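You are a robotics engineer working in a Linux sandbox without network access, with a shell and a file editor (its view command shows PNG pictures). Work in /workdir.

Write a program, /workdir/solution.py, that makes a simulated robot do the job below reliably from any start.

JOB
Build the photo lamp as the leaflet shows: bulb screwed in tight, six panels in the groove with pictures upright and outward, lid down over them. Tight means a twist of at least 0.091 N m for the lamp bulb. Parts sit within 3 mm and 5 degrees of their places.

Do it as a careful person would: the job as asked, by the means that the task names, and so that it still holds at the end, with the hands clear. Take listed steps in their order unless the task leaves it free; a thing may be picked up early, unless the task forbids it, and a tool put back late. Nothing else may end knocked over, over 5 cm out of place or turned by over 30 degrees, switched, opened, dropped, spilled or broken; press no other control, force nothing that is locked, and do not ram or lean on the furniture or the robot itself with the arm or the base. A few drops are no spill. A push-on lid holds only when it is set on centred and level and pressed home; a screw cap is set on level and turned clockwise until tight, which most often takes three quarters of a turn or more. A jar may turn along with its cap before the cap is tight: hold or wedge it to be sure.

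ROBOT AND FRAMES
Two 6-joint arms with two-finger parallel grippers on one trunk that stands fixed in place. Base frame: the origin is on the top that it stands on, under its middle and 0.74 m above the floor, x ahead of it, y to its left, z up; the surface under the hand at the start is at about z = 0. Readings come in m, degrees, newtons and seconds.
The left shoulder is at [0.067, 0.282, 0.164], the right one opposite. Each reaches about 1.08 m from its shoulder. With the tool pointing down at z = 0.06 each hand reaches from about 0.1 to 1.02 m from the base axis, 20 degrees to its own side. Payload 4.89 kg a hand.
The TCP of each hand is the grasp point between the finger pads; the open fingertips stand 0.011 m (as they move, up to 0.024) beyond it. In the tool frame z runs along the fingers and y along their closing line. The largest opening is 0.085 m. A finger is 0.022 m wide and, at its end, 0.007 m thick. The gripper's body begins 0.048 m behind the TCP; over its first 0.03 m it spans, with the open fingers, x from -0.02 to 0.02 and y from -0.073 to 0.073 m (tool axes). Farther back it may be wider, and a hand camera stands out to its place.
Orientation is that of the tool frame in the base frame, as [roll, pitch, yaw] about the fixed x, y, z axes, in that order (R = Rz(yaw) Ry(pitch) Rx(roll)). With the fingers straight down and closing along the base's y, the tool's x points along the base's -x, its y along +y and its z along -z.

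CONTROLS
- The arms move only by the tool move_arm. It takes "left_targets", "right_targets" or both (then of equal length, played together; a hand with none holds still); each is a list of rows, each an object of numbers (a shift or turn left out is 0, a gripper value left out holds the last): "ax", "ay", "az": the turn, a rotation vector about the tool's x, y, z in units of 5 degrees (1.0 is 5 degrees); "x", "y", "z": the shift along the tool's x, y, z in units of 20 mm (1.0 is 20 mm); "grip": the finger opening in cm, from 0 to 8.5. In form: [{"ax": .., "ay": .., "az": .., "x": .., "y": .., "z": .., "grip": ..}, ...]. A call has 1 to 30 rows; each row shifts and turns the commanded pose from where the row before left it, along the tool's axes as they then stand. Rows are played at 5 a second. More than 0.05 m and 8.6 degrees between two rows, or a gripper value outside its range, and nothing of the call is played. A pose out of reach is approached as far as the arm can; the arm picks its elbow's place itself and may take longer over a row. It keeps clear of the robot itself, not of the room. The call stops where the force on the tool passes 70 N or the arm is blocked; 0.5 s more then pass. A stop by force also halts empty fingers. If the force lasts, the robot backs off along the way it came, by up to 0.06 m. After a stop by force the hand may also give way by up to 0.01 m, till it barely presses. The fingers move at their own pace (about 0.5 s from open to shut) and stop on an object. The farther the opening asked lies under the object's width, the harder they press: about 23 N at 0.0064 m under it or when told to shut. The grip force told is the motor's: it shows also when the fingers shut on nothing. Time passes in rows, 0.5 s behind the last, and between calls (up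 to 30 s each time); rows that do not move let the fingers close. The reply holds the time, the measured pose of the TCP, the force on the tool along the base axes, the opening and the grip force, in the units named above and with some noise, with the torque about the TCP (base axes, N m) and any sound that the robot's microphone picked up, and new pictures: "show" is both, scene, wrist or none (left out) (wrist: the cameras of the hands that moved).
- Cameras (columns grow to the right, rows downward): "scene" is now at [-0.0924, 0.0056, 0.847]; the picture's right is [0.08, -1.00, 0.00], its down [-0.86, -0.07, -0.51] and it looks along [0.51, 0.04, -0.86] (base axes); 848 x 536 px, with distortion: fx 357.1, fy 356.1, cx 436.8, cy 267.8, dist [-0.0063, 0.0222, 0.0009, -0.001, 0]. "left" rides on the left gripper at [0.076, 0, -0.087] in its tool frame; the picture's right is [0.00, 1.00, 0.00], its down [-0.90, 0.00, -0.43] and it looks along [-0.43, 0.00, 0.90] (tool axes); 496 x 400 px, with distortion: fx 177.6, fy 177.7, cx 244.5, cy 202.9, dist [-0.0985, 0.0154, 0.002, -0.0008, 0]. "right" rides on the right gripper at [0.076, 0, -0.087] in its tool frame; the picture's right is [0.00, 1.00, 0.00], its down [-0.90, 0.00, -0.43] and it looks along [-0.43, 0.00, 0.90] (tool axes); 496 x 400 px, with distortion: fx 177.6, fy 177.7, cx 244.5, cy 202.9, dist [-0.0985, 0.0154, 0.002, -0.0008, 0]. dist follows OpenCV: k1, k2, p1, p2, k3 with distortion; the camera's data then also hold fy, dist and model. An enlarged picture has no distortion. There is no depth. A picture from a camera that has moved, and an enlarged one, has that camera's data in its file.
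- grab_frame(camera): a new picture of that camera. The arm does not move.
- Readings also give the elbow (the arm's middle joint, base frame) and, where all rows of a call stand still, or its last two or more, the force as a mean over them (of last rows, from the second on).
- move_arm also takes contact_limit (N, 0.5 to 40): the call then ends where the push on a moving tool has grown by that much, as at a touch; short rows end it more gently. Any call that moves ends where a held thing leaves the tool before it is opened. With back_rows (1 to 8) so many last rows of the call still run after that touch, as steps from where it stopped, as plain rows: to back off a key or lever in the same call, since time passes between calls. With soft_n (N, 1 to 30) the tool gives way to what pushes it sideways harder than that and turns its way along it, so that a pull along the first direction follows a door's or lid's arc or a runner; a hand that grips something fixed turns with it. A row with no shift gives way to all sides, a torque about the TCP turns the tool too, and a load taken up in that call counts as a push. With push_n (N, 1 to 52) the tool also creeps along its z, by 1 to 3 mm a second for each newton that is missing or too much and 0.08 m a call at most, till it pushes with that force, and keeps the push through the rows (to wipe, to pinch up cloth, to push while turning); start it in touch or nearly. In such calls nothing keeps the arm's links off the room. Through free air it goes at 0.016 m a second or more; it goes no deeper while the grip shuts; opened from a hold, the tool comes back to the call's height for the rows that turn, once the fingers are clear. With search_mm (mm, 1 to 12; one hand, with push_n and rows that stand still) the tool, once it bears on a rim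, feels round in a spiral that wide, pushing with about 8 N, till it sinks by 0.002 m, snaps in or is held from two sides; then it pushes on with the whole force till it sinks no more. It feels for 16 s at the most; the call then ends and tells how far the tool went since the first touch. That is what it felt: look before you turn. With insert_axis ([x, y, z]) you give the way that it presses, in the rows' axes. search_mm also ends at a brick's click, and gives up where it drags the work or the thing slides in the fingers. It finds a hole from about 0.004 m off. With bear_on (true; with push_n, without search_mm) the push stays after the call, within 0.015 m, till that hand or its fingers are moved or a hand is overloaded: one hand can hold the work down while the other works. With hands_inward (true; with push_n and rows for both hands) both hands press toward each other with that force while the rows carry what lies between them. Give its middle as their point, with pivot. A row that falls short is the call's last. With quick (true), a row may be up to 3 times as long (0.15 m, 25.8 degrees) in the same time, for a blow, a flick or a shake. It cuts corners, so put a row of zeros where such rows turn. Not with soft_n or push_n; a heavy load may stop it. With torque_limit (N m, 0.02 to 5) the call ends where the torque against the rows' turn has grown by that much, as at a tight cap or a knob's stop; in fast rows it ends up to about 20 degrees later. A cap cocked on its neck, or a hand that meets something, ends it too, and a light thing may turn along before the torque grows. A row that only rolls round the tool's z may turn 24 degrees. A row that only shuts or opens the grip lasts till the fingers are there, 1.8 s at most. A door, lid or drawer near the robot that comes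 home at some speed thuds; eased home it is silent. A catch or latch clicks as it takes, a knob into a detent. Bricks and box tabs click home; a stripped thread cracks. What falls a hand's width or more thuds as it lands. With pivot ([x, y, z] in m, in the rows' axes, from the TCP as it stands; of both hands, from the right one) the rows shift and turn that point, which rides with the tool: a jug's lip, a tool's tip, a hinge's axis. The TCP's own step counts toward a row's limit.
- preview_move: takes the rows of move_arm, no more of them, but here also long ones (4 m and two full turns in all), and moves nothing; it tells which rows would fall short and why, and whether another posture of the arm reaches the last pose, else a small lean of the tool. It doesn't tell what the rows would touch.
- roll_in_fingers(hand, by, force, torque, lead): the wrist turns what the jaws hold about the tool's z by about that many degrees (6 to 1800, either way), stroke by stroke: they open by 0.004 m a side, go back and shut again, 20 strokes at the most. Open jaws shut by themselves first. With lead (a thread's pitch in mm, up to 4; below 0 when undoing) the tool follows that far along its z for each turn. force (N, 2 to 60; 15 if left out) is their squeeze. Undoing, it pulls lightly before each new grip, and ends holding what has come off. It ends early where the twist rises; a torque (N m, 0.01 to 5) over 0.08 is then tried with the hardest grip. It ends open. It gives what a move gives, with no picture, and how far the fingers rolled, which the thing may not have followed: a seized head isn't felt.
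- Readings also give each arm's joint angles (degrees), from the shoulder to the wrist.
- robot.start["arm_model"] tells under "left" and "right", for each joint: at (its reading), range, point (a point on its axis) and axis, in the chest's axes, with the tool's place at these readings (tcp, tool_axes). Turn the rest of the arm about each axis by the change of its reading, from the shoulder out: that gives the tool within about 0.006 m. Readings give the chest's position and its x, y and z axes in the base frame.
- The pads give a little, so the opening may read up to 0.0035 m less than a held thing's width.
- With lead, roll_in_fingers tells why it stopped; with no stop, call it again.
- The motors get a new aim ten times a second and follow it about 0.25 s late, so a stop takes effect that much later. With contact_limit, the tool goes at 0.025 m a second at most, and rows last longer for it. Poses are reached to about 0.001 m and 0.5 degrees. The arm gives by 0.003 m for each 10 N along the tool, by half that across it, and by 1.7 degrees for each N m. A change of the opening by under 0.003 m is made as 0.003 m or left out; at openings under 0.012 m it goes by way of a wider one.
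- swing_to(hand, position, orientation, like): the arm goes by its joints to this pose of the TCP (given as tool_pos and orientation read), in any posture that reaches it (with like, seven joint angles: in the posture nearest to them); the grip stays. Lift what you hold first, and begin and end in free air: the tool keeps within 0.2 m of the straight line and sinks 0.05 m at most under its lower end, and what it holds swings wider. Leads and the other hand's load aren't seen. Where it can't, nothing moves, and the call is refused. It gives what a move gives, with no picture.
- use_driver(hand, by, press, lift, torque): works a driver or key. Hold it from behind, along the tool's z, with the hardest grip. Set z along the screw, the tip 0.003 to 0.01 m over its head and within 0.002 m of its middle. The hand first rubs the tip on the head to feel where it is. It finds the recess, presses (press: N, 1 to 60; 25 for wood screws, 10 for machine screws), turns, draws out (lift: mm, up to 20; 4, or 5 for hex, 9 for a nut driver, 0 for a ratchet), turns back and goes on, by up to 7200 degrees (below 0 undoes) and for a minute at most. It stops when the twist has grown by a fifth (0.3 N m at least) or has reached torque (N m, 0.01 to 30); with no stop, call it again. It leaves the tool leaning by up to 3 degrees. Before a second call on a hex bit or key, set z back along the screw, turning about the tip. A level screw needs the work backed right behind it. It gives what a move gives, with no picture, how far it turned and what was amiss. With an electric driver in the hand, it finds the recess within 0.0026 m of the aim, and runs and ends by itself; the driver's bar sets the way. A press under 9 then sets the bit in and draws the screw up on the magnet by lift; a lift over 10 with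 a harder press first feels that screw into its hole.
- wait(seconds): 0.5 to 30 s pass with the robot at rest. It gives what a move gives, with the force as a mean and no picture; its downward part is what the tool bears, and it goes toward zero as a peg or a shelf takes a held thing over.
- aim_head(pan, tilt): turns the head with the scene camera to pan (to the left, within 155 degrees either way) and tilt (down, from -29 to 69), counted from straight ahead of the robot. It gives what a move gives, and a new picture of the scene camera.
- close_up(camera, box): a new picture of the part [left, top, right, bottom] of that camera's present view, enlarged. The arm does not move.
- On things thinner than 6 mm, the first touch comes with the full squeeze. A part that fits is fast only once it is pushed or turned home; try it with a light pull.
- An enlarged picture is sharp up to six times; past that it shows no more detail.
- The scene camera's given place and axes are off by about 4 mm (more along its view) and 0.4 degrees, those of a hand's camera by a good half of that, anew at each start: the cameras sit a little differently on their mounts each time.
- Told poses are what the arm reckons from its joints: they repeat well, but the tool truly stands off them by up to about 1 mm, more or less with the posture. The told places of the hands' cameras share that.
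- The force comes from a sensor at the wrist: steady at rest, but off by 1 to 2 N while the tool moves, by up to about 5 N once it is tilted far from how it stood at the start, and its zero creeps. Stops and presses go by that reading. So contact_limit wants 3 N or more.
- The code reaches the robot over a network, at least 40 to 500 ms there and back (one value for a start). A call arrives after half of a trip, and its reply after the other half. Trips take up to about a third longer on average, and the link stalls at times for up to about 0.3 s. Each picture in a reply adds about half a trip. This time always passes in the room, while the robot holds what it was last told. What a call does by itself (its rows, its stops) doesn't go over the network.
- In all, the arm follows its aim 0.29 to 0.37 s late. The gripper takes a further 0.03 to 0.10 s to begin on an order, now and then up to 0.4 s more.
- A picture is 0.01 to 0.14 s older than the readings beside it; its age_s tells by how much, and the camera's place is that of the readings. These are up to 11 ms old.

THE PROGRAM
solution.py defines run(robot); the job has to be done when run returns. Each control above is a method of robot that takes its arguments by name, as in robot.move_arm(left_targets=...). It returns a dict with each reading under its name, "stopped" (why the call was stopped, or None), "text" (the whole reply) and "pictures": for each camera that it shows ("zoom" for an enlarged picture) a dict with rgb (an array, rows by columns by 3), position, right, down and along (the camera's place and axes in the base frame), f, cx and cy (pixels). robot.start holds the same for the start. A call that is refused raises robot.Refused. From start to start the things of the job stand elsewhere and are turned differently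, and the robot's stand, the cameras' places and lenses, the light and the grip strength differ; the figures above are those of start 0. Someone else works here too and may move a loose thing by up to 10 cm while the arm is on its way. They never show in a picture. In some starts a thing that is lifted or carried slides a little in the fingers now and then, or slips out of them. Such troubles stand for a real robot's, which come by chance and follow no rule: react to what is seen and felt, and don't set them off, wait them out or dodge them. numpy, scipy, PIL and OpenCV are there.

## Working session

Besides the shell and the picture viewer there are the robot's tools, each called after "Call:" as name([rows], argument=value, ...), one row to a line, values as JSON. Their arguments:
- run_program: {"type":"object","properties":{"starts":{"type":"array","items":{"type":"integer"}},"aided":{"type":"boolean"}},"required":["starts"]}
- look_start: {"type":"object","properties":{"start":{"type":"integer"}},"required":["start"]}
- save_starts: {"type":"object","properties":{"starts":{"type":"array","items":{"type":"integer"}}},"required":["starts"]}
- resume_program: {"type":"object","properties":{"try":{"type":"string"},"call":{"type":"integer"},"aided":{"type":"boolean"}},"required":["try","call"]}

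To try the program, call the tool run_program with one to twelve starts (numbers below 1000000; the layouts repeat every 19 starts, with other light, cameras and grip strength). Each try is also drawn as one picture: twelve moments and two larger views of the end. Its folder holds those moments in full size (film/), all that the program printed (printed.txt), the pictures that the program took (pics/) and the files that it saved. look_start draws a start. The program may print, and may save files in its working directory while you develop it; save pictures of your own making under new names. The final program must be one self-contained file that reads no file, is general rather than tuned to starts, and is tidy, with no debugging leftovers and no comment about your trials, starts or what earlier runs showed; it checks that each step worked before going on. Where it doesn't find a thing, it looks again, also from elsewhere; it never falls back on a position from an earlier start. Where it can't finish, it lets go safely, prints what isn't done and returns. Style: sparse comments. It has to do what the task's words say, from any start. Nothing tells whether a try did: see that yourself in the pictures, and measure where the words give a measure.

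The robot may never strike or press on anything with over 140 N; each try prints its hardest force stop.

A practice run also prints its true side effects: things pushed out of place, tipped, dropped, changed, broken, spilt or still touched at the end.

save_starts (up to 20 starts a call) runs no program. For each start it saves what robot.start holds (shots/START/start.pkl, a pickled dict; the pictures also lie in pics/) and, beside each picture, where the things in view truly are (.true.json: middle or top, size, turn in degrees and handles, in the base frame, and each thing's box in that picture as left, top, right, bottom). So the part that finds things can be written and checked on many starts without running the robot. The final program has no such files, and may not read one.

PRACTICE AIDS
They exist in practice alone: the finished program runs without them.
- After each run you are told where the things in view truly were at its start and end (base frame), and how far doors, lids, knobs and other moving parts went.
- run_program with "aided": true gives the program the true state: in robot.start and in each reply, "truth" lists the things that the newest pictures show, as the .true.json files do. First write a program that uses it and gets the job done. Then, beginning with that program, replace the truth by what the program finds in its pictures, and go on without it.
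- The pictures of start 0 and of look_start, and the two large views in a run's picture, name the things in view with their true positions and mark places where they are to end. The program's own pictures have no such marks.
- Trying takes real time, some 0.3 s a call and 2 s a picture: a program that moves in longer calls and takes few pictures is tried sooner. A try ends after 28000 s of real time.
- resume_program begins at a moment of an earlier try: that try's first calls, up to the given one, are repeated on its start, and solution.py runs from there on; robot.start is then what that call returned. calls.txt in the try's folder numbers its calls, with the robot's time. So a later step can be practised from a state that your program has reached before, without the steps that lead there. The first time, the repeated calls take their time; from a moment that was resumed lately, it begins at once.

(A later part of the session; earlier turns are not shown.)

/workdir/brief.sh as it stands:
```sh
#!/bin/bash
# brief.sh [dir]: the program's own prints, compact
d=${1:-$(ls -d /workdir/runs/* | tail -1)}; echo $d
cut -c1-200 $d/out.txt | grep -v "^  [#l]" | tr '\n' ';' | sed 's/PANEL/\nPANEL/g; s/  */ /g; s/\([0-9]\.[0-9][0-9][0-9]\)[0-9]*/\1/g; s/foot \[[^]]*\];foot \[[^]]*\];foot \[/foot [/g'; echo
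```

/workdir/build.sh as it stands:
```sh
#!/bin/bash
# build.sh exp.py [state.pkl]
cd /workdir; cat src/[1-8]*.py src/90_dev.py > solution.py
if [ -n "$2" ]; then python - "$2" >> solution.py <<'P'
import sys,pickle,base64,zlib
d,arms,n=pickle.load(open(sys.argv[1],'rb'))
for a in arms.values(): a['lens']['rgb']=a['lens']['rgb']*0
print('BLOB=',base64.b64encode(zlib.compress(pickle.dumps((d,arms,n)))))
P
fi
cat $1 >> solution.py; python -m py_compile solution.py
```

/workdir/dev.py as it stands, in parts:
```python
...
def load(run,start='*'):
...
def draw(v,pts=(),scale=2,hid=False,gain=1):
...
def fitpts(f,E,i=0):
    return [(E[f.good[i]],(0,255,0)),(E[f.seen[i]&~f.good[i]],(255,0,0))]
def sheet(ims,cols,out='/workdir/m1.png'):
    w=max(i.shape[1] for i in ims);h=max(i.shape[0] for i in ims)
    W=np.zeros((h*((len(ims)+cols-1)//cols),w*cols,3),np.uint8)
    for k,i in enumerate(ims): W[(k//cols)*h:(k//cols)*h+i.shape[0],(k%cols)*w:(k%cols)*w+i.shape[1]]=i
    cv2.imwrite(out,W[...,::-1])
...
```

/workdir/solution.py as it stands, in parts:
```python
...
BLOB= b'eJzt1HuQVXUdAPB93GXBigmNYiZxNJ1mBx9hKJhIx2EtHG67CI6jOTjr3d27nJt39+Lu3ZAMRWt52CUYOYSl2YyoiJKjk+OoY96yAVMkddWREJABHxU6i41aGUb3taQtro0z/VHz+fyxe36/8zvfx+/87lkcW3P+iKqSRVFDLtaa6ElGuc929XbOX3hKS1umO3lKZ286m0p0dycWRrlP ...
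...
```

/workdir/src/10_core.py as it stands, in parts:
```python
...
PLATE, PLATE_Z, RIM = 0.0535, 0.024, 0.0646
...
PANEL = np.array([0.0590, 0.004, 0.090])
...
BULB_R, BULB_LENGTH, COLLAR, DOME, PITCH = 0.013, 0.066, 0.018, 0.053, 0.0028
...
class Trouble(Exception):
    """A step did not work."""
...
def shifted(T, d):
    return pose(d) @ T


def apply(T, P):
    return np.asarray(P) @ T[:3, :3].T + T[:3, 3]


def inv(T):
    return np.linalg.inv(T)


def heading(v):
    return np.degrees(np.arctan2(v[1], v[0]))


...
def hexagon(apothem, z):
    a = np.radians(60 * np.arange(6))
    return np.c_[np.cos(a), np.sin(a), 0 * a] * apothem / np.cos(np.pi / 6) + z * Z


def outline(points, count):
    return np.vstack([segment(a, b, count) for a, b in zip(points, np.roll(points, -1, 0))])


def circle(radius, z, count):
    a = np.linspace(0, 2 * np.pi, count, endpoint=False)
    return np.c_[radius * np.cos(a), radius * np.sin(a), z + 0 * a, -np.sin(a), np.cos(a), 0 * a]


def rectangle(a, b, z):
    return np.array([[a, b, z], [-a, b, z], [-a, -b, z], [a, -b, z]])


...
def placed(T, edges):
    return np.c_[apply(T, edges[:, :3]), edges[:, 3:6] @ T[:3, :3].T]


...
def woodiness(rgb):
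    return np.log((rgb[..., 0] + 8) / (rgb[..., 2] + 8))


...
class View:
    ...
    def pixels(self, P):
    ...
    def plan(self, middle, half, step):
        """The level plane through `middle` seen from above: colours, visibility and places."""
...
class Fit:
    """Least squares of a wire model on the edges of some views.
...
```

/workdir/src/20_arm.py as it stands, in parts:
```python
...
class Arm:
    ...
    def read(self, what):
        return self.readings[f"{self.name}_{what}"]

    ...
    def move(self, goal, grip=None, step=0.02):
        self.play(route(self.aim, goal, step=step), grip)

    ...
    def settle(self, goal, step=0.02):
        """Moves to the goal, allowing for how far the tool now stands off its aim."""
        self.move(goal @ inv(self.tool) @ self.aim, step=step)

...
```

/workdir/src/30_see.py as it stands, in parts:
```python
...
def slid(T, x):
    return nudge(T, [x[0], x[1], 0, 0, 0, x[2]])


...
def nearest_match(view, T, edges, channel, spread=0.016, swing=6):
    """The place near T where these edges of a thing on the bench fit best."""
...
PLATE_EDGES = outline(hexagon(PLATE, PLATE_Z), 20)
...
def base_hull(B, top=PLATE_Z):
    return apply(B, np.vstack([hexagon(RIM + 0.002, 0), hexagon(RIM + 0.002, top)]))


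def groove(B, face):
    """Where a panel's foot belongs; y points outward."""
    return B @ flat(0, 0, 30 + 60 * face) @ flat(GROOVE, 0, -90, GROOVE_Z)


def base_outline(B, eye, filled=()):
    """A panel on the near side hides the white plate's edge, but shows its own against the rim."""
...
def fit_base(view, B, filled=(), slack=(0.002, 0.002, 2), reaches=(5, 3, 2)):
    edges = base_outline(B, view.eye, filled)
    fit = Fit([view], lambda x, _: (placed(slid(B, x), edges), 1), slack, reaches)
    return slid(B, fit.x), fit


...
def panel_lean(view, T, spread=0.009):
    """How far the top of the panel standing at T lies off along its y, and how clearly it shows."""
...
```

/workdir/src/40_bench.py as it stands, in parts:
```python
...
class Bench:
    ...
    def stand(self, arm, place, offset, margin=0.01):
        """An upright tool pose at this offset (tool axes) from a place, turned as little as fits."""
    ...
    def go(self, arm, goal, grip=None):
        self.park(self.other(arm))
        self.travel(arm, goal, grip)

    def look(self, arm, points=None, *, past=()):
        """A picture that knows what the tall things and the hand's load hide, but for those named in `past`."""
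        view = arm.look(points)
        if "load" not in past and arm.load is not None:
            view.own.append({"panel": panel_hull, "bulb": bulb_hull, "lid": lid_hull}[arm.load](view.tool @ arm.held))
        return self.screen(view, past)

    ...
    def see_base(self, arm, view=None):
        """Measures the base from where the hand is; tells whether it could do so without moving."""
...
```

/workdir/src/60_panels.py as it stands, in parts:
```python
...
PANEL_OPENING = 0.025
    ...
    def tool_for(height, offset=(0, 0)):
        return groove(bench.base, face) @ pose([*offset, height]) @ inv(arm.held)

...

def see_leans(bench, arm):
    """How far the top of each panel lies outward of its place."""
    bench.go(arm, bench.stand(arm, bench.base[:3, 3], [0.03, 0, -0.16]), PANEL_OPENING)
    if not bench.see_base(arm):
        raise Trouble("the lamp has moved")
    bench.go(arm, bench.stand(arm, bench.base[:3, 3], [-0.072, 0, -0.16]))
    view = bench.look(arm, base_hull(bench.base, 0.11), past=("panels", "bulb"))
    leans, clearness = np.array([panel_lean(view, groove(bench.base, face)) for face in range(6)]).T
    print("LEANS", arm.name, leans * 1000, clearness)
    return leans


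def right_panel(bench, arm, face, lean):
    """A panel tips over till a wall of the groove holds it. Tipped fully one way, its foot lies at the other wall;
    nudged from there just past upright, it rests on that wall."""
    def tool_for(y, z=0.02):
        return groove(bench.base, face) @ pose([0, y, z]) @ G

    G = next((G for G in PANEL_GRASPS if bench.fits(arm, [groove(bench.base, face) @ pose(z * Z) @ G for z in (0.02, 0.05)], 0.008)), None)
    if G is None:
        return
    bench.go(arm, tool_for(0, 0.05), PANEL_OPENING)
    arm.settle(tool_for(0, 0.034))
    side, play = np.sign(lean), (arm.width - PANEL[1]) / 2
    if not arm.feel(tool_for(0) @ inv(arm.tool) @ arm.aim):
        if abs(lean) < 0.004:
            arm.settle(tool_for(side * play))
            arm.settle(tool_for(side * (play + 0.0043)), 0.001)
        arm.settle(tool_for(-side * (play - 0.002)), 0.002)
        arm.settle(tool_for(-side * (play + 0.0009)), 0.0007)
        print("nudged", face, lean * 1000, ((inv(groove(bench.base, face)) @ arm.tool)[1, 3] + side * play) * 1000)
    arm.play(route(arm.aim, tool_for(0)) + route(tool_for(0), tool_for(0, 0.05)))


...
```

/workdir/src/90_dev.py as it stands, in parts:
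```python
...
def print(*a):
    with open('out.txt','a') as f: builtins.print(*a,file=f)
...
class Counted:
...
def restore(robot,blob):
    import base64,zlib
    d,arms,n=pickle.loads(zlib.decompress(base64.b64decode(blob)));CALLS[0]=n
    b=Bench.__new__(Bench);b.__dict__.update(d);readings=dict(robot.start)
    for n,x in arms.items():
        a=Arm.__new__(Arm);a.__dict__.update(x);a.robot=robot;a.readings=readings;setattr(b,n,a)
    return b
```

```bash
cd /workdir; grep -vE "^  [#l]" $(ls -d runs/* | tail -1)/out.txt | cut -c1-200; tail -22 $(ls -d runs/* | tail -1)/out.txt | grep "#" | cut -c1-200
```

```text
base [ 1.1713 -0.1059] 9.84811732681354 0.639344262295082 39
LEANS right [-4.9 -1.2 -4.5  0.   5.2  4.6] [0.4898 0.5851 0.6118 0.4947 0.2589 0.1881]
nudged 0 -4.8999999999999995 1.1992418940490954
nudged 2 -4.500000000000001 0.9659679478718972
nudged 5 4.6 -0.6674695391210226
nudged 4 5.200000000000001 -0.5668215476196323
base [-0.6782  0.0332] 10.1822763917865 0.6307692307692307 41
LEANS right [-4.3  1.2  0.7 -1.2  2.9  3.6] [0.6608 0.5628 0.4376 0.4625 0.4409 0.6441]
nudged 0 -4.3 1.5873592608704121
nudged 4 2.9000000000000004 -1.117493788152256
nudged 5 3.6000000000000005 -0.28263884690207103
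base [ 0.7119 -0.0923] 10.179493155115756 0.6153846153846154 32
LEANS right [-6.   0.3  1.6  0.5 -1.4  2.7] [0.6279 0.7666 0.5371 0.3523 0.2424 0.485 ]
nudged 0 -6.0 1.4323515163699105
nudged 5 2.7 -0.48699066996240464
base [-0.2274 -0.2194] 10.061995667662872 0.734375 47
LEANS right [-5.8  0.4  1.5  0.3 -1.4  2.7] [0.6251 0.7505 0.5383 0.3513 0.246  0.4879]
nudged 0 -5.800000000000001 0.5796065494722211
nudged 5 2.7 -0.8614787791482379
base [-0.0742 -0.108 ] 10.07258791481887 0.7540983606557377 46
LEANS right [-5.9  0.3  1.3  0.2 -1.5  2.7] [0.6193 0.7551 0.5418 0.356  0.245  0.4879]
lid [-0.0003 -0.001  -0.0004  1.7082  4.7644 -1.5928] 0.7416666666666667 [ 0.3313 -0.3728  0.0086] [ 0.0629 -0.0619  0.9961]
lid [ 0.0007 -0.0002  0.0002  1.9187  1.248   0.1046] 0.9035087719298246 [ 0.3319 -0.3733  0.0087] [ 0.068  -0.1013  0.9925]
held lid [-0.0004 -0.0009  0.0002  0.41   -0.0304  0.0251] 0.9024390243902439 74
base [-0.1085 -2.1465] 10.188194667083257 0.5942028985507246 41
held lid [ 0.0001 -0.     -0.0009 -0.027  -0.2565  0.2806] 0.7710843373493976 64
lid depth -0.03919439410228487 [-0.0677 -0.6624]
held lid [-0.0006  0.0013  0.0003 -2.7384 -0.7441 -0.0994] 0.6385542168674698 53
lid depth -0.9136748278889967 [0.1611 1.1867]
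held lid [ 0.0011 -0.0016  0.0001  2.3927 -0.7897 -0.2946] 0.7710843373493976 64
lid depth 0.07846307513523221 [-0.7638 -0.7717]
held lid [ 0.0008 -0.0001 -0.0003 -0.1662 -0.7109 -0.1079] 0.7951807228915663 66
lid depth 0.1859613770491264 [ 1.4395 -0.2594]
base [0.1724 1.0842] 10.518173642431847 0.6027397260273972 44
LEANS left [-6.4 -0.7  1.1  1.4  0.1  3.6] [0.531  1.1108 0.7204 0.6241 0.1091 0.4739]
nudged 0 -6.4 -0.18780467942659113
nudged 5 3.6000000000000005 -0.6079631954756457
base [-0.4131 -0.3825] 9.854188823240593 0.9482758620689655 55
LEANS left [-5.6  0.2  1.3  0.6 -0.7  3.5] [0.8648 0.8529 0.4673 0.0897 0.3837 0.8188]
nudged 0 -5.6 0.9657356511469859
nudged 5 3.5 -0.9012111939535536
base [ 0.1728 -0.1864] 9.947837251182484 0.953125 61
LEANS left [-5.5  0.6  1.6  0.5 -0.8  3.4] [0.8621 0.8565 0.4761 0.1063 0.3954 0.8354]
nudged 0 -5.500000000000001 1.4129633788802984
nudged 5 3.4000000000000004 -1.5026743242849903
base [-0.1173  0.3646] 9.935145538691415 0.9137931034482759 53
LEANS left [-5.7  0.   1.2  0.7 -0.5  3.6] [0.8683 0.8451 0.4902 0.0859 0.3949 0.844 ]
nudged 0 -5.7 1.4365579693304473
nudged 5 3.6000000000000005 -0.8067708216808676
base [-0.1205 -0.3553] 9.91777434181978 0.9464285714285714 53
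LEANS left [-5.   0.5  1.3  0.4 -0.8  3.6] [0.8682 0.853  0.4624 0.1075 0.3957 0.819 ]
base [ 2.515  -0.2093] 10.24768395527647 0.7384615384615385 48
held lid [-0.0011  0.0002  0.0002 -0.0987  0.1424 -0.0142] 0.8292682926829268 68
lid depth 2.878223216608397 [ 0.1571 -0.7753]
held lid [ 0.0017 -0.0002 -0.0001 -0.82   -3.892  -0.8057] 0.7804878048780488 64
lid depth 0.9580666721091813 [ 2.0394 -1.5513]
held lid [-0.0002  0.0002  0.0002 -0.6133 -1.064  -0.3075] 0.8674698795180723 72
lid depth 0.037358360469308405 [0.1965 1.3923]
held lid [ 0.     -0.0005 -0.0002  0.2909  0.0997 -0.1486] 0.8414634146341463 69
lid depth 0.23840607990198437 [-1.3691 -1.9168]
base [-1.3102  0.656 ] 9.915306559187501 0.5617977528089888 50
LEANS left [-6.8 -0.4 -3.   0.3  0.1  3. ] [0.5707 1.0449 0.742  0.6119 0.1025 0.5159]
nudged 0 -6.800000000000001 1.338383756824095
nudged 2 -3.0 0.8218253019806263
nudged 5 3.0 -1.1021502002514159
base [-1.1666 -0.3498] 9.839287671956601 0.8490566037735849 45
LEANS left [ 1.1  0.2 -3.8 -1.  -0.6  3.6] [0.8929 0.8566 0.4043 0.0891 0.3846 0.8295]
nudged 2 -3.8 0.6484094376678837
nudged 5 3.6000000000000005 -1.3386440452380564
base [-0.1304  0.1147] 9.909991003901656 0.8387096774193549 52
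LEANS left [ 1.1  0.3 -3.7 -1.2 -0.8  2.8] [0.9043 0.8378 0.3924 0.0993 0.3988 0.8309]
nudged 2 -3.7 0.605373368286942
nudged 5 2.8 -1.4743972838973871
base [ 0.3465 -0.1692] 10.06175297170717 0.9230769230769231 48
LEANS left [ 0.9  0.5 -3.3 -0.9 -0.8 -3.1] [0.8974 0.879  0.4009 0.0992 0.4163 0.8261]
nudged 2 -3.3 0.41639017960558994
nudged 5 -3.1000000000000005 0.9212789708957434
base [-0.3839  0.0461] 9.936261712207905 0.9259259259259259 50
LEANS left [ 1.1  0.4 -3.7  0.4 -0.8  0.3] [0.9015 0.8847 0.3876 0.1    0.375  0.8248]
base [ 2.6678 -0.0732] 10.166864021290905 0.5522388059701493 37
held lid [ 0.0004  0.0008  0.0002  0.8649  0.3096 -0.1148] 0.8536585365853658 70
lid depth 7.850583742814276 [-0.2742  0.4444]
pressed 7.950583742814294
CHECKPOINT 551 lid
[-0.0006  0.0003  0.0003  0.1253  0.0005  0.0147] 0.825 [[ 0.4996 -0.8663 -0.0017  0.0009]
 [ 0.8663  0.4996 -0.0014 -0.0007]
 [ 0.0021 -0.0008  1.      0.0943]
 [ 0.      0.      0.      1.    ]]
  #541 go l t 975.1 [0.6033, 0.2802, 0.3777] err [ 3.3  0.2 -2.3] [-0.1  0.3 -0.1] F [0.2, -0.2, 0.0] T -0.02 w 0.0248 0.1  
  #542 go r t 978.8 [0.3571, 0.0853, 0.2484] err [-0.2 -0.1 -1.6] [ 0.  -0.1  0.3] F [1.0, -0.1, -0.1] T -0.01 w 0.026 24.6  
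  #544 go r t 981.0 [0.2881, -0.042, 0.1686] err [ 0.6 -0.6 -1.6] [ 0.  -0.3  0.1] F [0.8, 0.0, 0.6] T -0.03 w 0.026 25.3  
  #546 go r t 983.0 [0.2876, -0.0422, 0.1476] err [ 0.8 -0.7 -2.1] [-0.2  0.   0.1] F [0.8, -0.2, 0.0] T -0.03 w 0.026 24.5  
  #547 go r t 984.1 [0.2875, -0.0424, 0.1433] err [ 0.9 -1.1 -1.8] [-0.1 -0.3  0. ] F [0.7, 0.1, 0.5] T -0.02 w 0.026 24.6  
  #548 go r t 987.6 [0.2868, -0.0422, 0.1322] err [0. 0. 0.] [0. 0. 0.] F [1.4, -0.5, 2.0] T -0.03 w 0.026 25.0 stopped in row 14 (right hand): the force on the tool changed by as much as was asked; t
  #549 go r t 989.7 [0.287, -0.0419, 0.1321] err [0. 0. 0.] [0. 0. 0.] F [1.3, -0.2, 1.8] T -0.03 w 0.026 24.7 stopped in row 7 (right hand): the force on the tool changed by as much as was asked; the
  #550 grip r t 991.0 [0.287, -0.0419, 0.1321] err [0. 0. 0.] [0. 0. 0.] F [1.4, -0.1, 1.3] T -0.03 w 0.0496 0.0  
  #551 go r t 992.8 [0.2882, -0.037, 0.1815] err [-0.8 -0.5 -0.3] [ 0.1 -0.1  0. ] F [0.7, 0.2, 0.4] T -0.03 w 0.0496 0.1  
  #552 go r t 994.1 [0.2718, -0.093, 0.1892] err [-0.2 -0.1 -0.8] [ 0.1  0.1 -0.2] F [0.8, 0.5, 0.9] T -0.01 w 0.0853 0.0  
```

```bash
cd /workdir; cat > t5.py <<'E'
from dev import *
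W=load(17);ims=[]
print([(i,w.hand,w.held is not None) for i,w in enumerate(W)])
B0=W[5].state['base'];print(B0[:2,3],heading(B0[:3,0]))
for i in (2,4,6,10):
    w=W[i];B=w.state['base']
    P=np.vstack([outline(apply(groove(B,k),rectangle(PANEL[0]/2,.002,.09)),10)[:,:3] for k in range(6)])
    im=draw(w,[(P,(255,0,0))],scale=1)
    for k in range(6): cv2.putText(im,str(k),tuple(int(x) for x in w.pixels(apply(groove(B,k),[0,-.015,.09]))),0,.6,(255,255,0),2)
    ims.append(im)
for i in (1,3,14,19):
    w=W[i];B=w.state['base'];B2,f=fit_base(w,B,range(6),slack=(0.0007, 0.0007, 0.7), reaches=(3, 2));E=placed(B2,base_outline(B,w.eye,range(6)))
    ims.append(draw(w,fitpts(f,E),scale=1,gain=1.3))
sheet(ims,4)
E
python t5.py
```

```text
[(0, 'right', False), (1, 'right', False), (2, 'right', False), (3, 'right', False), (4, 'right', False), (5, 'right', False), (6, 'right', False), (7, 'right', False), (8, 'right', False), (9, 'right', False), (10, 'right', False), (11, 'right', False), (12, 'right', False), (13, 'right', True), (14, 'right', True), (15, 'right', True), (16, 'right', True), (17, 'right', True), (18, 'right', True), (19, 'left', False), (20, 'left', False), (21, 'left', False), (22, 'left', False), (23, 'left', False), (24, 'left', False), (25, 'left', False), (26, 'left', False), (27, 'left', False), (28, 'left', False), (29, 'right', True), (30, 'right', True), (31, 'right', True), (32, 'right', True), (33, 'right', True), (34, 'left', False), (35, 'left', False), (36, 'left', False), (37, 'left', False), (38, 'left', False), (39, 'left', False), (40, 'left', False), (41, 'left', False), (42, 'left', False), (43, 'left', False), (44, 'right', True), (45, 'right', True), (46, 'right', False)]
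[ 0.2823 -0.0447] 10.1822763917865
```

View /workdir/m1.png

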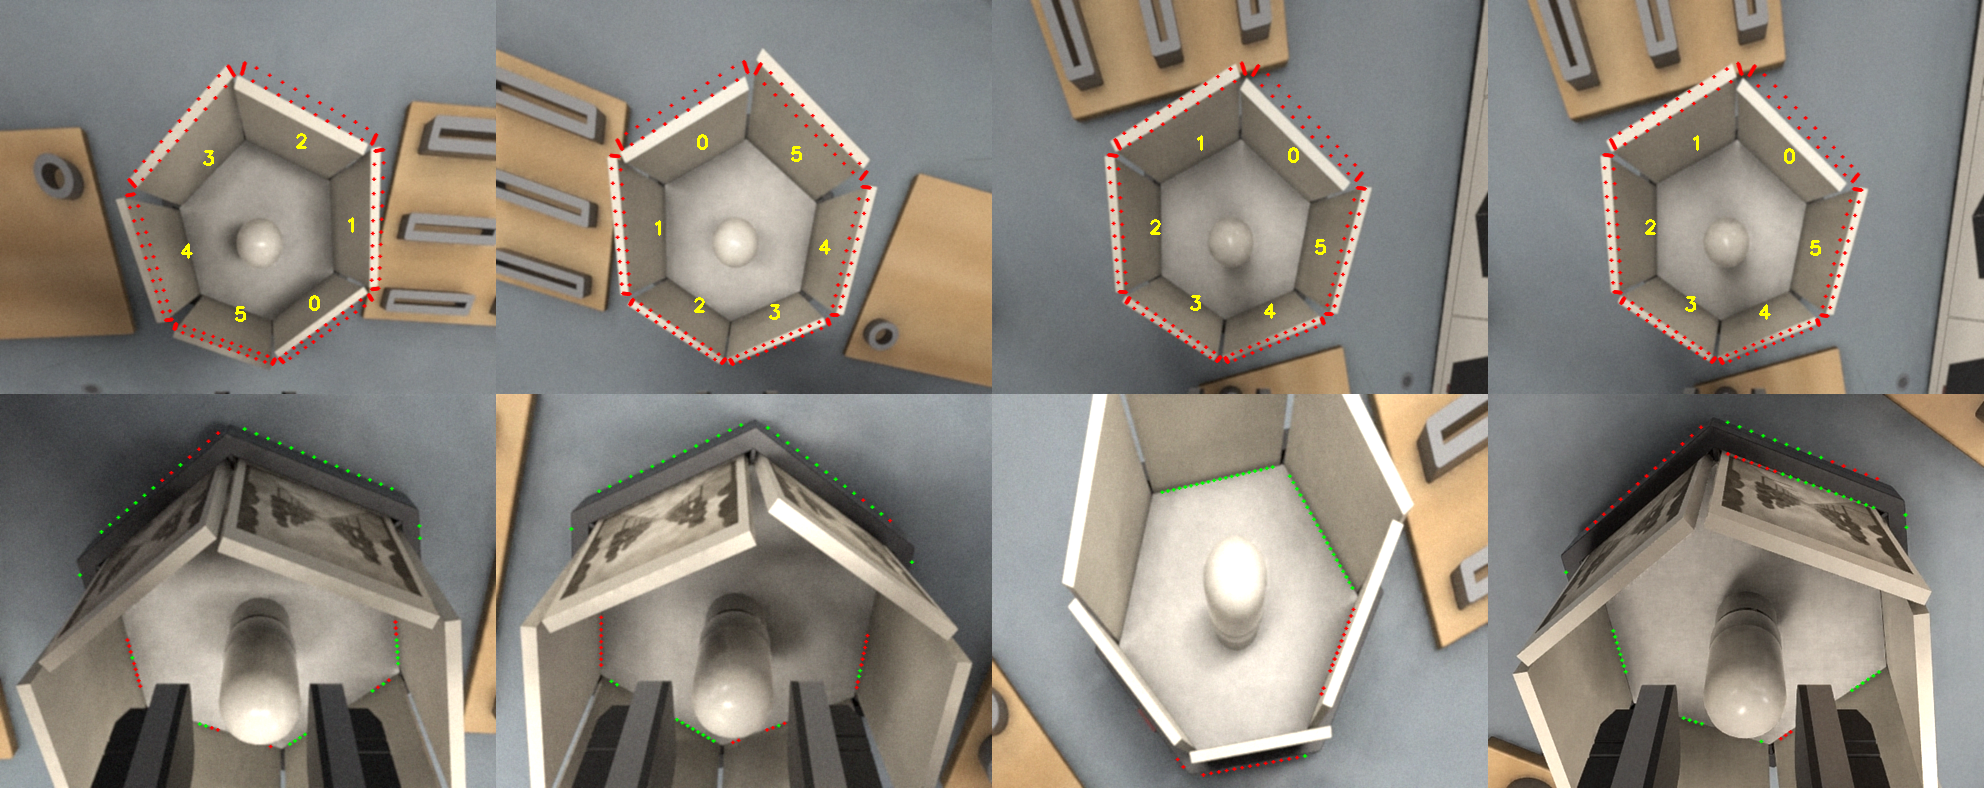

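```bash
cd /workdir; cat > t5.py <<'E'
from dev import *
W=load(17)
for i,w in enumerate(W):
    B=w.state['base']
    if np.linalg.norm(w.eye[:2]-B[:2,3])<.015 and w.held is None:
        w.hidden=[]
        sl=lambda x:slid(B,x)
        f=Fit([w],lambda x,_:(placed(sl(x),outline(hexagon(PLATE+x[3],PLATE_Z),20)),1),[.002,.002,2,.0005],(6,3,2));B2=sl(f.x)
        print(i,w.hand,B2[:2,3]*1000,round(heading(B2[:3,0]),2),round(f.x[3]*1000,2),round(f.share,2),np.array([panel_lean(w,groove(B2,k))[0]*1000 for k in range(6)]))
E
python t5.py
python - <<'E'
s=open('/workdir/src/60_panels.py').read()
a=s.index('def see_leans');b=s.index('def right_panel')
s=s[:a]+'''def see_leans(bench, arm):
    """Looks down into the lamp: how far the top of each panel lies outward of its place."""
    for _ in range(3):
        bench.go(arm, bench.stand(arm, bench.base[:3, 3], [-0.072, 0, -0.16]), PANEL_OPENING)
        view = bench.look(arm, base_hull(bench.base, 0.11), past=("panels", "bulb"))
        B = nearest_match(view, bench.base, PLATE_EDGES, brightness, 0.004, 2)
        fit = Fit([view], lambda x, _: (placed(slid(B, x), PLATE_EDGES), 1), (0.002, 0.002, 2), (5, 3, 2))
        if fit.share > 0.6:
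            bench.base = slid(B, fit.x)
            leans, clearness = np.array([panel_lean(view, groove(bench.base, face)) for face in range(6)]).T
            print("LEANS", arm.name, leans * 1000, clearness.round(1), bench.base[:2, 3], fit.share)
            return leans
        bench.go(arm, bench.stand(arm, bench.base[:3, 3], [0.03, 0, -0.2]))
        bench.see_base(arm)
    raise Trouble("can't see into the lamp")


'''+s[b:]
s=s.replace("def right_panel(bench, arm, face, lean):","def right_panel(bench, arm, face, lean, past=0.002):")
s=s.replace('''        arm.settle(tool_for(-side * (play + 0.0009)), 0.0007)
        print("nudged", face, lean * 1000, ((inv(groove(bench.base, face)) @ arm.tool)[1, 3] + side * play) * 1000)
''','''        arm.settle(tool_for(-side * (play + past)), 0.0007)
        print("nudged", face, lean * 1000, ((inv(groove(bench.base, face)) @ arm.tool)[1, 3] + side * play) * 1000)
        arm.move(shifted(arm.aim, side * 0.003 * groove(bench.base, face)[:3, 1]), step=0.0003)
''')
open('/workdir/src/60_panels.py','w').write(s)
E
cat > exp.py <<'E'
def run(robot):
    robot=Counted(robot);b=restore(robot,BLOB);arm=b.left
    try:
        L=see_leans(b,arm)
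        for past in (.002,.0025,.0015,.003,.002):
            print('PAST',past)
            for f in np.argsort(L): right_panel(b,arm,f,L[f],past)
            L=see_leans(b,arm)
    except Exception: print(traceback.format_exc())
E
./build.sh exp.py runs/014_start4/state216.pkl
```

```text
2 right [283.2875 -46.1079] 10.35 -0.85 0.78 [-4.2  0.2 -3.8 -0.6  3.8  3.8]
4 right [282.1681 -43.4356] 10.19 -0.48 0.92 [-5.  -0.1  0.1 -0.5  4.2  4.2]
6 right [281.4047 -44.5167] 10.16 -0.59 1.0 [-4.9 -0.3 -0.1 -0.6 -0.7  4.3]
8 right [281.2495 -44.5937] 10.07 -0.59 0.99 [-4.9 -0.3 -0.2 -0.6 -0.7  4.4]
10 right [281.2824 -44.7719] 10.05 -0.64 0.99 [-5.  -0.4 -0.2 -0.7 -0.8  4.2]
20 left [281.4527 -44.936 ] 9.83 -0.53 0.63 [-4.7 -0.2  0.  -0.3 -0.2  4.7]
22 left [282.0823 -44.4128] 9.94 -0.91 0.78 [-5.3  0.1  0.9  0.3 -0.5  3.9]
24 left [281.9714 -44.3452] 9.93 -0.74 0.72 [-5.1  0.1  0.8  0.2 -0.4  4.2]
26 left [282.2359 -44.4686] 9.9 -1.01 0.72 [-5.4  0.1  1.   0.3 -0.6  3.8]
28 left [282.0393 -44.3337] 9.97 -0.85 0.75 [-4.9  0.1  0.8  0.2 -0.4  4. ]
35 left [281.9664 -45.4793] 9.33 -0.94 0.54 [-4.6  0.5 -4.1 -1.8 -0.6  4.1]
37 left [282.4893 -44.2088] 9.9 -1.11 0.74 [ 0.9 -0.2 -3.9 -0.8 -0.3  3.7]
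39 left [282.2426 -44.1154] 9.96 -1.09 0.74 [ 1.   0.  -3.9 -1.1 -0.4  3. ]
41 left [282.3605 -43.7814] 9.94 -1.33 0.59 [ 0.6 -0.4 -3.9 -0.6  0.1 -2.5]
43 left [282.6541 -44.0554] 9.97 -1.48 0.64 [ 0.5 -0.1 -3.6  0.9 -0.4  0.2]
```

Call:
resume_program(try="014_start4", call=216)

```text
start 4: the program ran to its end; ended at 528 s after 62 calls; force stops 0; side effects: none; picture: runs/018_start4/film.png
truly, at the start (base frame, m): photo lamp base middle [0.282, -0.043, 0.02], turned 9.0 degrees; photo panel middle [0.225, 0.204, 0.054], turned -93.0 degrees; photo panel middle [0.278, 0.201, 0.054], turned -93.0 degrees; photo panel middle [0.335, 0.199, 0.054], turned -93.0 degrees; photo panel middle [0.22, 0.104, 0.054], turned -93.0 degrees; photo panel middle [0.273, 0.101, 0.054], turned -93.0 degrees; photo panel middle [0.33, 0.099, 0.054], turned -93.0 degrees; photo lamp lid middle [0.333, -0.374, 0.025], turned 34.0 degrees; lamp bulb middle [0.29, -0.232, 0.022], turned 12.0 degrees; photo lamp leaflet middle [0.554, -0.107, 0.133], turned -93.0 degrees; lid board middle [0.293, -0.279, 0.012], turned -87.0 degrees; folded cleaning cloth middle [0.94, 0.36, 0.13], turned 180.0 degrees
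truly, at the end (base frame, m): photo lamp base middle [0.282, -0.044, 0.02], turned 9.0 degrees; photo panel middle [0.273, 0.01, 0.057], turned -171.0 degrees; photo panel middle [0.228, -0.024, 0.057], turned -111.0 degrees; photo panel middle [0.238, -0.079, 0.057], turned -51.0 degrees; photo panel middle [0.326, -0.008, 0.057], turned 129.0 degrees; photo panel middle [0.334, -0.062, 0.057], turned 69.0 degrees; photo panel middle [0.292, -0.098, 0.057], turned 9.0 degrees; photo lamp lid middle [0.333, -0.374, 0.025], turned 34.0 degrees; lamp bulb middle [0.282, -0.044, 0.06], turned 109.0 degrees; panel board middle [0.275, 0.151, 0.012], turned -93.0 degrees; photo lamp leaflet middle [0.554, -0.107, 0.133], turned -93.0 degrees; lid board middle [0.293, -0.279, 0.012], turned -87.0 degrees
```

```bash
cd /workdir; ./brief.sh | sed 's/PAST/\nPAST/g; s/LEANS/\n LEANS/g'
```

```text
/workdir/runs/018_start4

 LEANS left [-3.7 0.2 -4. -0.6 4.4 4.7] [0.9 0.8 0.8 0.6 0.7 0.9] [ 0.281 -0.043] 0.716;
PAST 0.002;nudged 2 -4.0 2.204;nudged 0 -3.7 1.710;nudged 3 -0.600 1.152;nudged 1 0.2 -2.505;nudged 4 4.4 -2.291;nudged 5 4.7 -1.632;base [ 0.727 -0.627] 9.868 0.924 73;base [0.145 0.121 ] 9.844 0.850 74;base [-0.035 -0.025] 9.914 0.813 74;Traceback (most recent call last):; File "solution.py", line 1574, in run; L=see_leans(b,arm); File "solution.py", line 1383, in see_leans; raise Trouble("can't see into the lamp");<run_path>.Trouble: can't see into the lamp;;
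```

```bash
cd /workdir; cat > t5.py <<'E'
from dev import *
W=load(18);W2=load(17)
ims=[]
for w in (W[0],W[1],W2[2],W2[6]):
    B=w.state['base'];w.hidden=[]
    rgb,_,P=w.plan(B[:3,3]+PLATE_Z*Z,.07,.0003)
    ims.append(np.clip(rgb*1.3,0,255).astype(np.uint8)[::-1])
for w in (W[0],W[1],W2[2],W2[6]):
    B=w.state['base'];w.hidden=[]
    rgb,_,P=w.plan(B[:3,3]+PLATE_Z*Z,.07,.0003)
    h=woodiness(cv2.GaussianBlur(rgb,(0,0),1));h=(h-np.median(h))*900+128
    ims.append(np.dstack([np.clip(h,0,255).astype(np.uint8)[::-1]]*3))
sheet(ims,4)
E
python t5.py
```

```text
(no output)
```

View /workdir/m1.png

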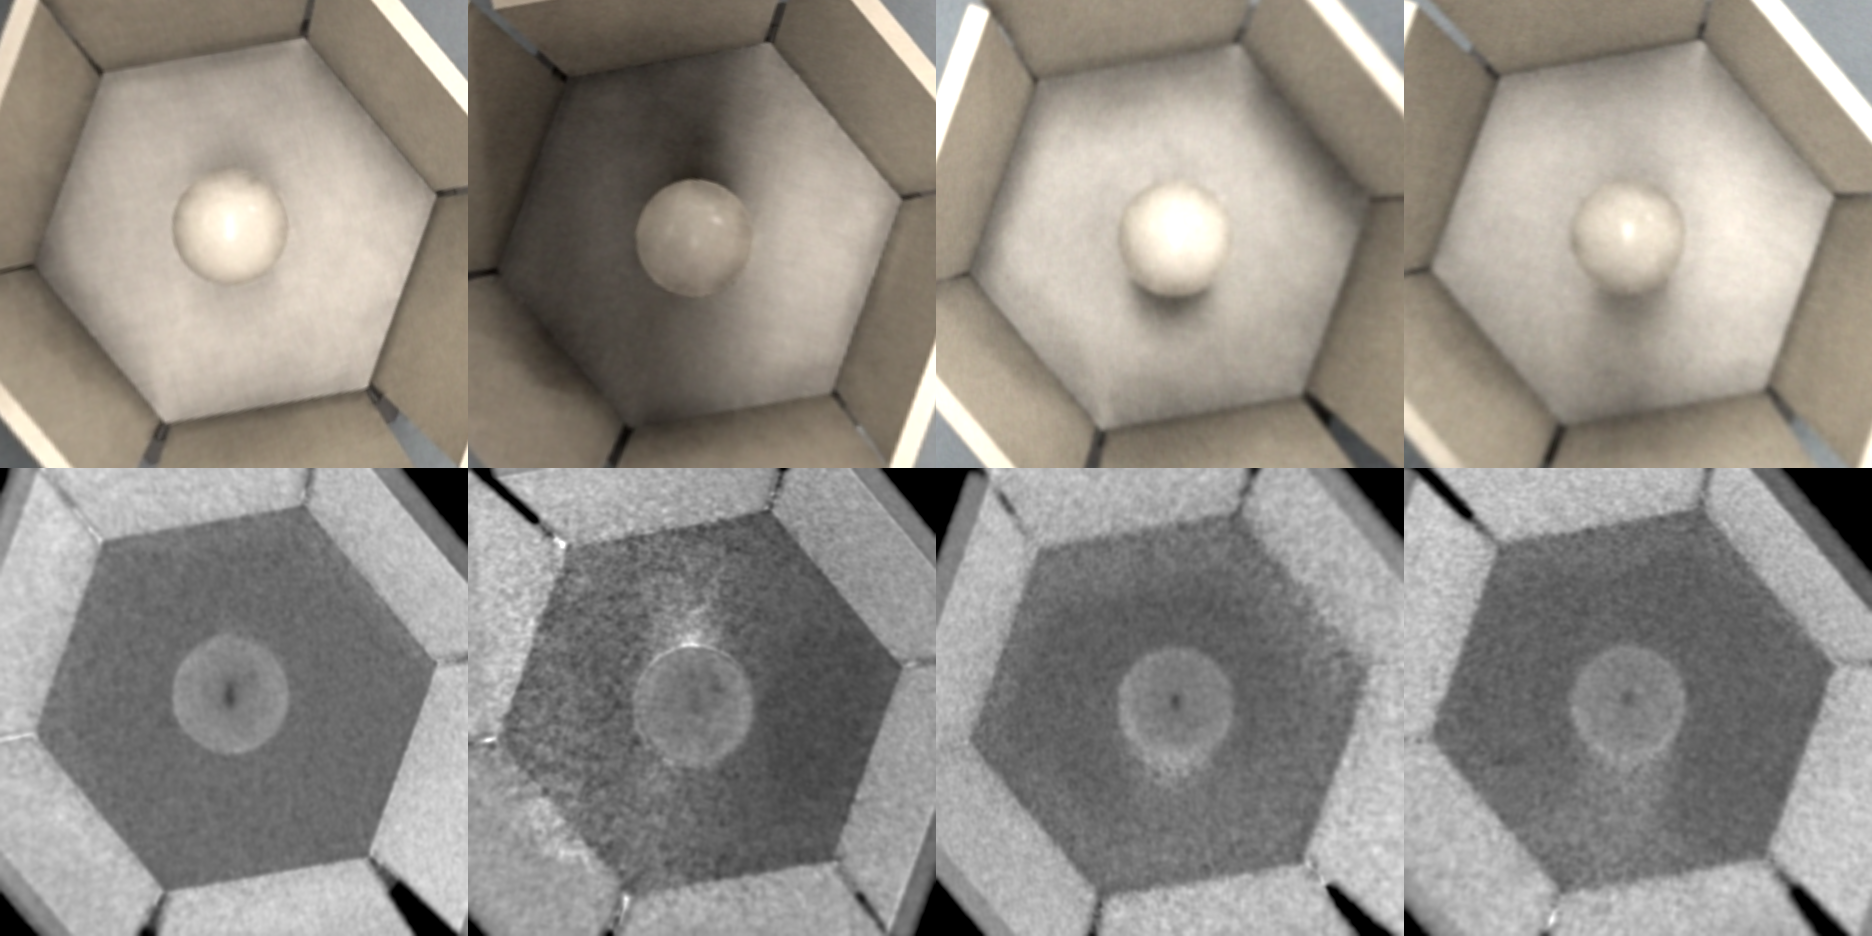

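```bash
cd /workdir; cat > t5.py <<'E'
from dev import *
W=load(17)+load(18)+load(16)[::4]
for i,w in enumerate(W):
    B=w.state['base']
    if np.linalg.norm(w.eye[:2]-B[:2,3])<.015 and w.held is None:
        w.hidden=[]
        sl=lambda x:slid(B,x)
        d=w.eye[2]-.08;s=.985*BULB_R/d
        C=circle(.985*BULB_R*np.sqrt(1-s*s),.08+BULB_R*s,40)
        f=Fit([w],lambda x,_:(placed(sl(x),C*[1+x[3],1+x[3],1,1,1,1]),0),[.002,.002,2,.03],(8,4,2));B1=sl(f.x)
        g=Fit([w],lambda x,_:(placed(sl(x),outline(hexagon(PLATE+x[3],PLATE_Z),30)),-1),[.002,.002,2,.0005],(6,4,3),woodiness);B2=sl(g.x)
        print(i,w.hand[0],(B1[:2,3]*1000).round(1),round(f.x[3],3),round(f.share,2),'|',(B2[:2,3]*1000).round(1),round(heading(B2[:3,0]),2),round(g.x[3]*1000,2),round(g.share,2),np.array([panel_lean(w,groove(B1,k))[0]*1000 for k in range(6)]))
E
python t5.py
```

```text
2 r [282.5 -46.8] -0.07 0.75 | [283.3 -45.9] 10.2 -0.26 0.81 [-3.2  0.6 -4.4 -1.6  3.3  4.4]
4 r [282.3 -44.6] -0.04 0.68 | [282.  -43.5] 10.23 -0.05 0.96 [-4.3  1.1  0.6 -1.2  3.   3.7]
6 r [282.1 -45. ] -0.04 0.52 | [281.4 -44.6] 10.18 -0.04 0.98 [-5.2  0.3  0.7 -0.3 -1.3  3.5]
8 r [282.2 -45. ] -0.047 0.65 | [281.3 -44.7] 10.09 -0.07 0.97 [-5.4  0.2  0.9 -0.1 -1.3  3.3]
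10 r [281.5 -45.8] -0.046 0.5 | [281.4 -44.8] 10.14 -0.14 0.96 [-4.5  0.7  0.3 -1.2 -1.9  3.7]
20 l [281.7 -45. ] 0.022 0.78 | [281.4 -45.2] 10.04 -0.36 0.79 [-4.8 -0.1  0.2 -0.2 -0.6  4.5]
22 l [281.2 -44.3] 0.02 0.92 | [281.7 -44.4] 10.03 -0.4 0.91 [-4.8 -0.2  0.  -0.3 -0.3  4.7]
24 l [281.4 -44.3] 0.026 0.82 | [281.7 -44.4] 9.91 -0.29 0.87 [-4.7 -0.1  0.2 -0.2 -0.2  4.8]
26 l [281.4 -44.3] 0.024 0.8 | [281.7 -44.4] 10.19 -0.33 0.92 [-4.8 -0.2  0.1 -0.2 -0.3  4.7]
28 l [281.3 -44.2] 0.023 0.92 | [281.6 -44.4] 10.19 -0.3 0.88 [-4.4 -0.1  0.1 -0.2 -0.2  4.8]
35 l [281.7 -45. ] 0.022 0.92 | [281.5 -45. ] 9.78 -0.41 0.76 [-4.7  0.  -4.5 -1.7 -0.3  4.5]
37 l [281.4 -44.4] 0.024 0.75 | [282.  -44.5] 10.0 -0.42 0.82 [ 1.9 -0.1 -4.9 -1.9 -0.3  4.7]
39 l [281.1 -44.1] 0.022 0.85 | [281.7 -44.2] 10.03 -0.44 0.86 [ 1.8 -0.2 -4.9 -1.9 -0.3  4.1]
41 l [281.1 -44.3] 0.024 0.9 | [281.7 -44.3] 10.19 -0.37 0.79 [ 1.9 -0.1 -4.9 -1.9 -0.2 -1.5]
43 l [281.2 -44.2] 0.025 0.82 | [281.8 -44.3] 9.99 -0.48 0.84 [ 1.8 -0.1 -4.9 -0.2 -0.3  1.5]
47 l [281.1 -43.8] -0.048 0.72 | [282.2 -43.7] 10.0 -0.17 1.0 [-3.2  0.  -4.8 -1.1  4.6  5.5]
48 l [281.2 -44.2] 0.022 0.92 | [281.3 -44.3] 10.14 -0.21 0.94 [ 0.1 -2.9  2.9  1.4 -2.8 -2.3]
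50 l [281.2 -44.3] 0.023 0.9 | [281.4 -44.4] 10.0 -0.22 0.9 [ 0.2 -2.8  3.   1.5 -2.7 -2.2]
52 l [281.2 -44.3] 0.023 0.92 | [281.4 -44.5] 10.25 -0.3 0.92 [ 0.  -2.9  2.9  1.4 -2.8 -2.3]
54 l [281.9 -45.4] -0.026 0.8 | [282.6 -45.6] 9.98 -0.13 0.99 [-3.6 -0.2 -4.6 -0.7  4.7  5.2]
55 l [281.8 -45.3] -0.021 0.8 | [282.5 -45.6] 10.04 -0.18 0.99 [-3.9 -0.3 -4.9 -2.3  4.7  5.1]
56 l [282.2 -45.4] 0.015 0.72 | [282.2 -45.4] 10.08 -0.16 0.98 [-4.5  0.  -3.7 -0.1 -4.9  4.5]
```

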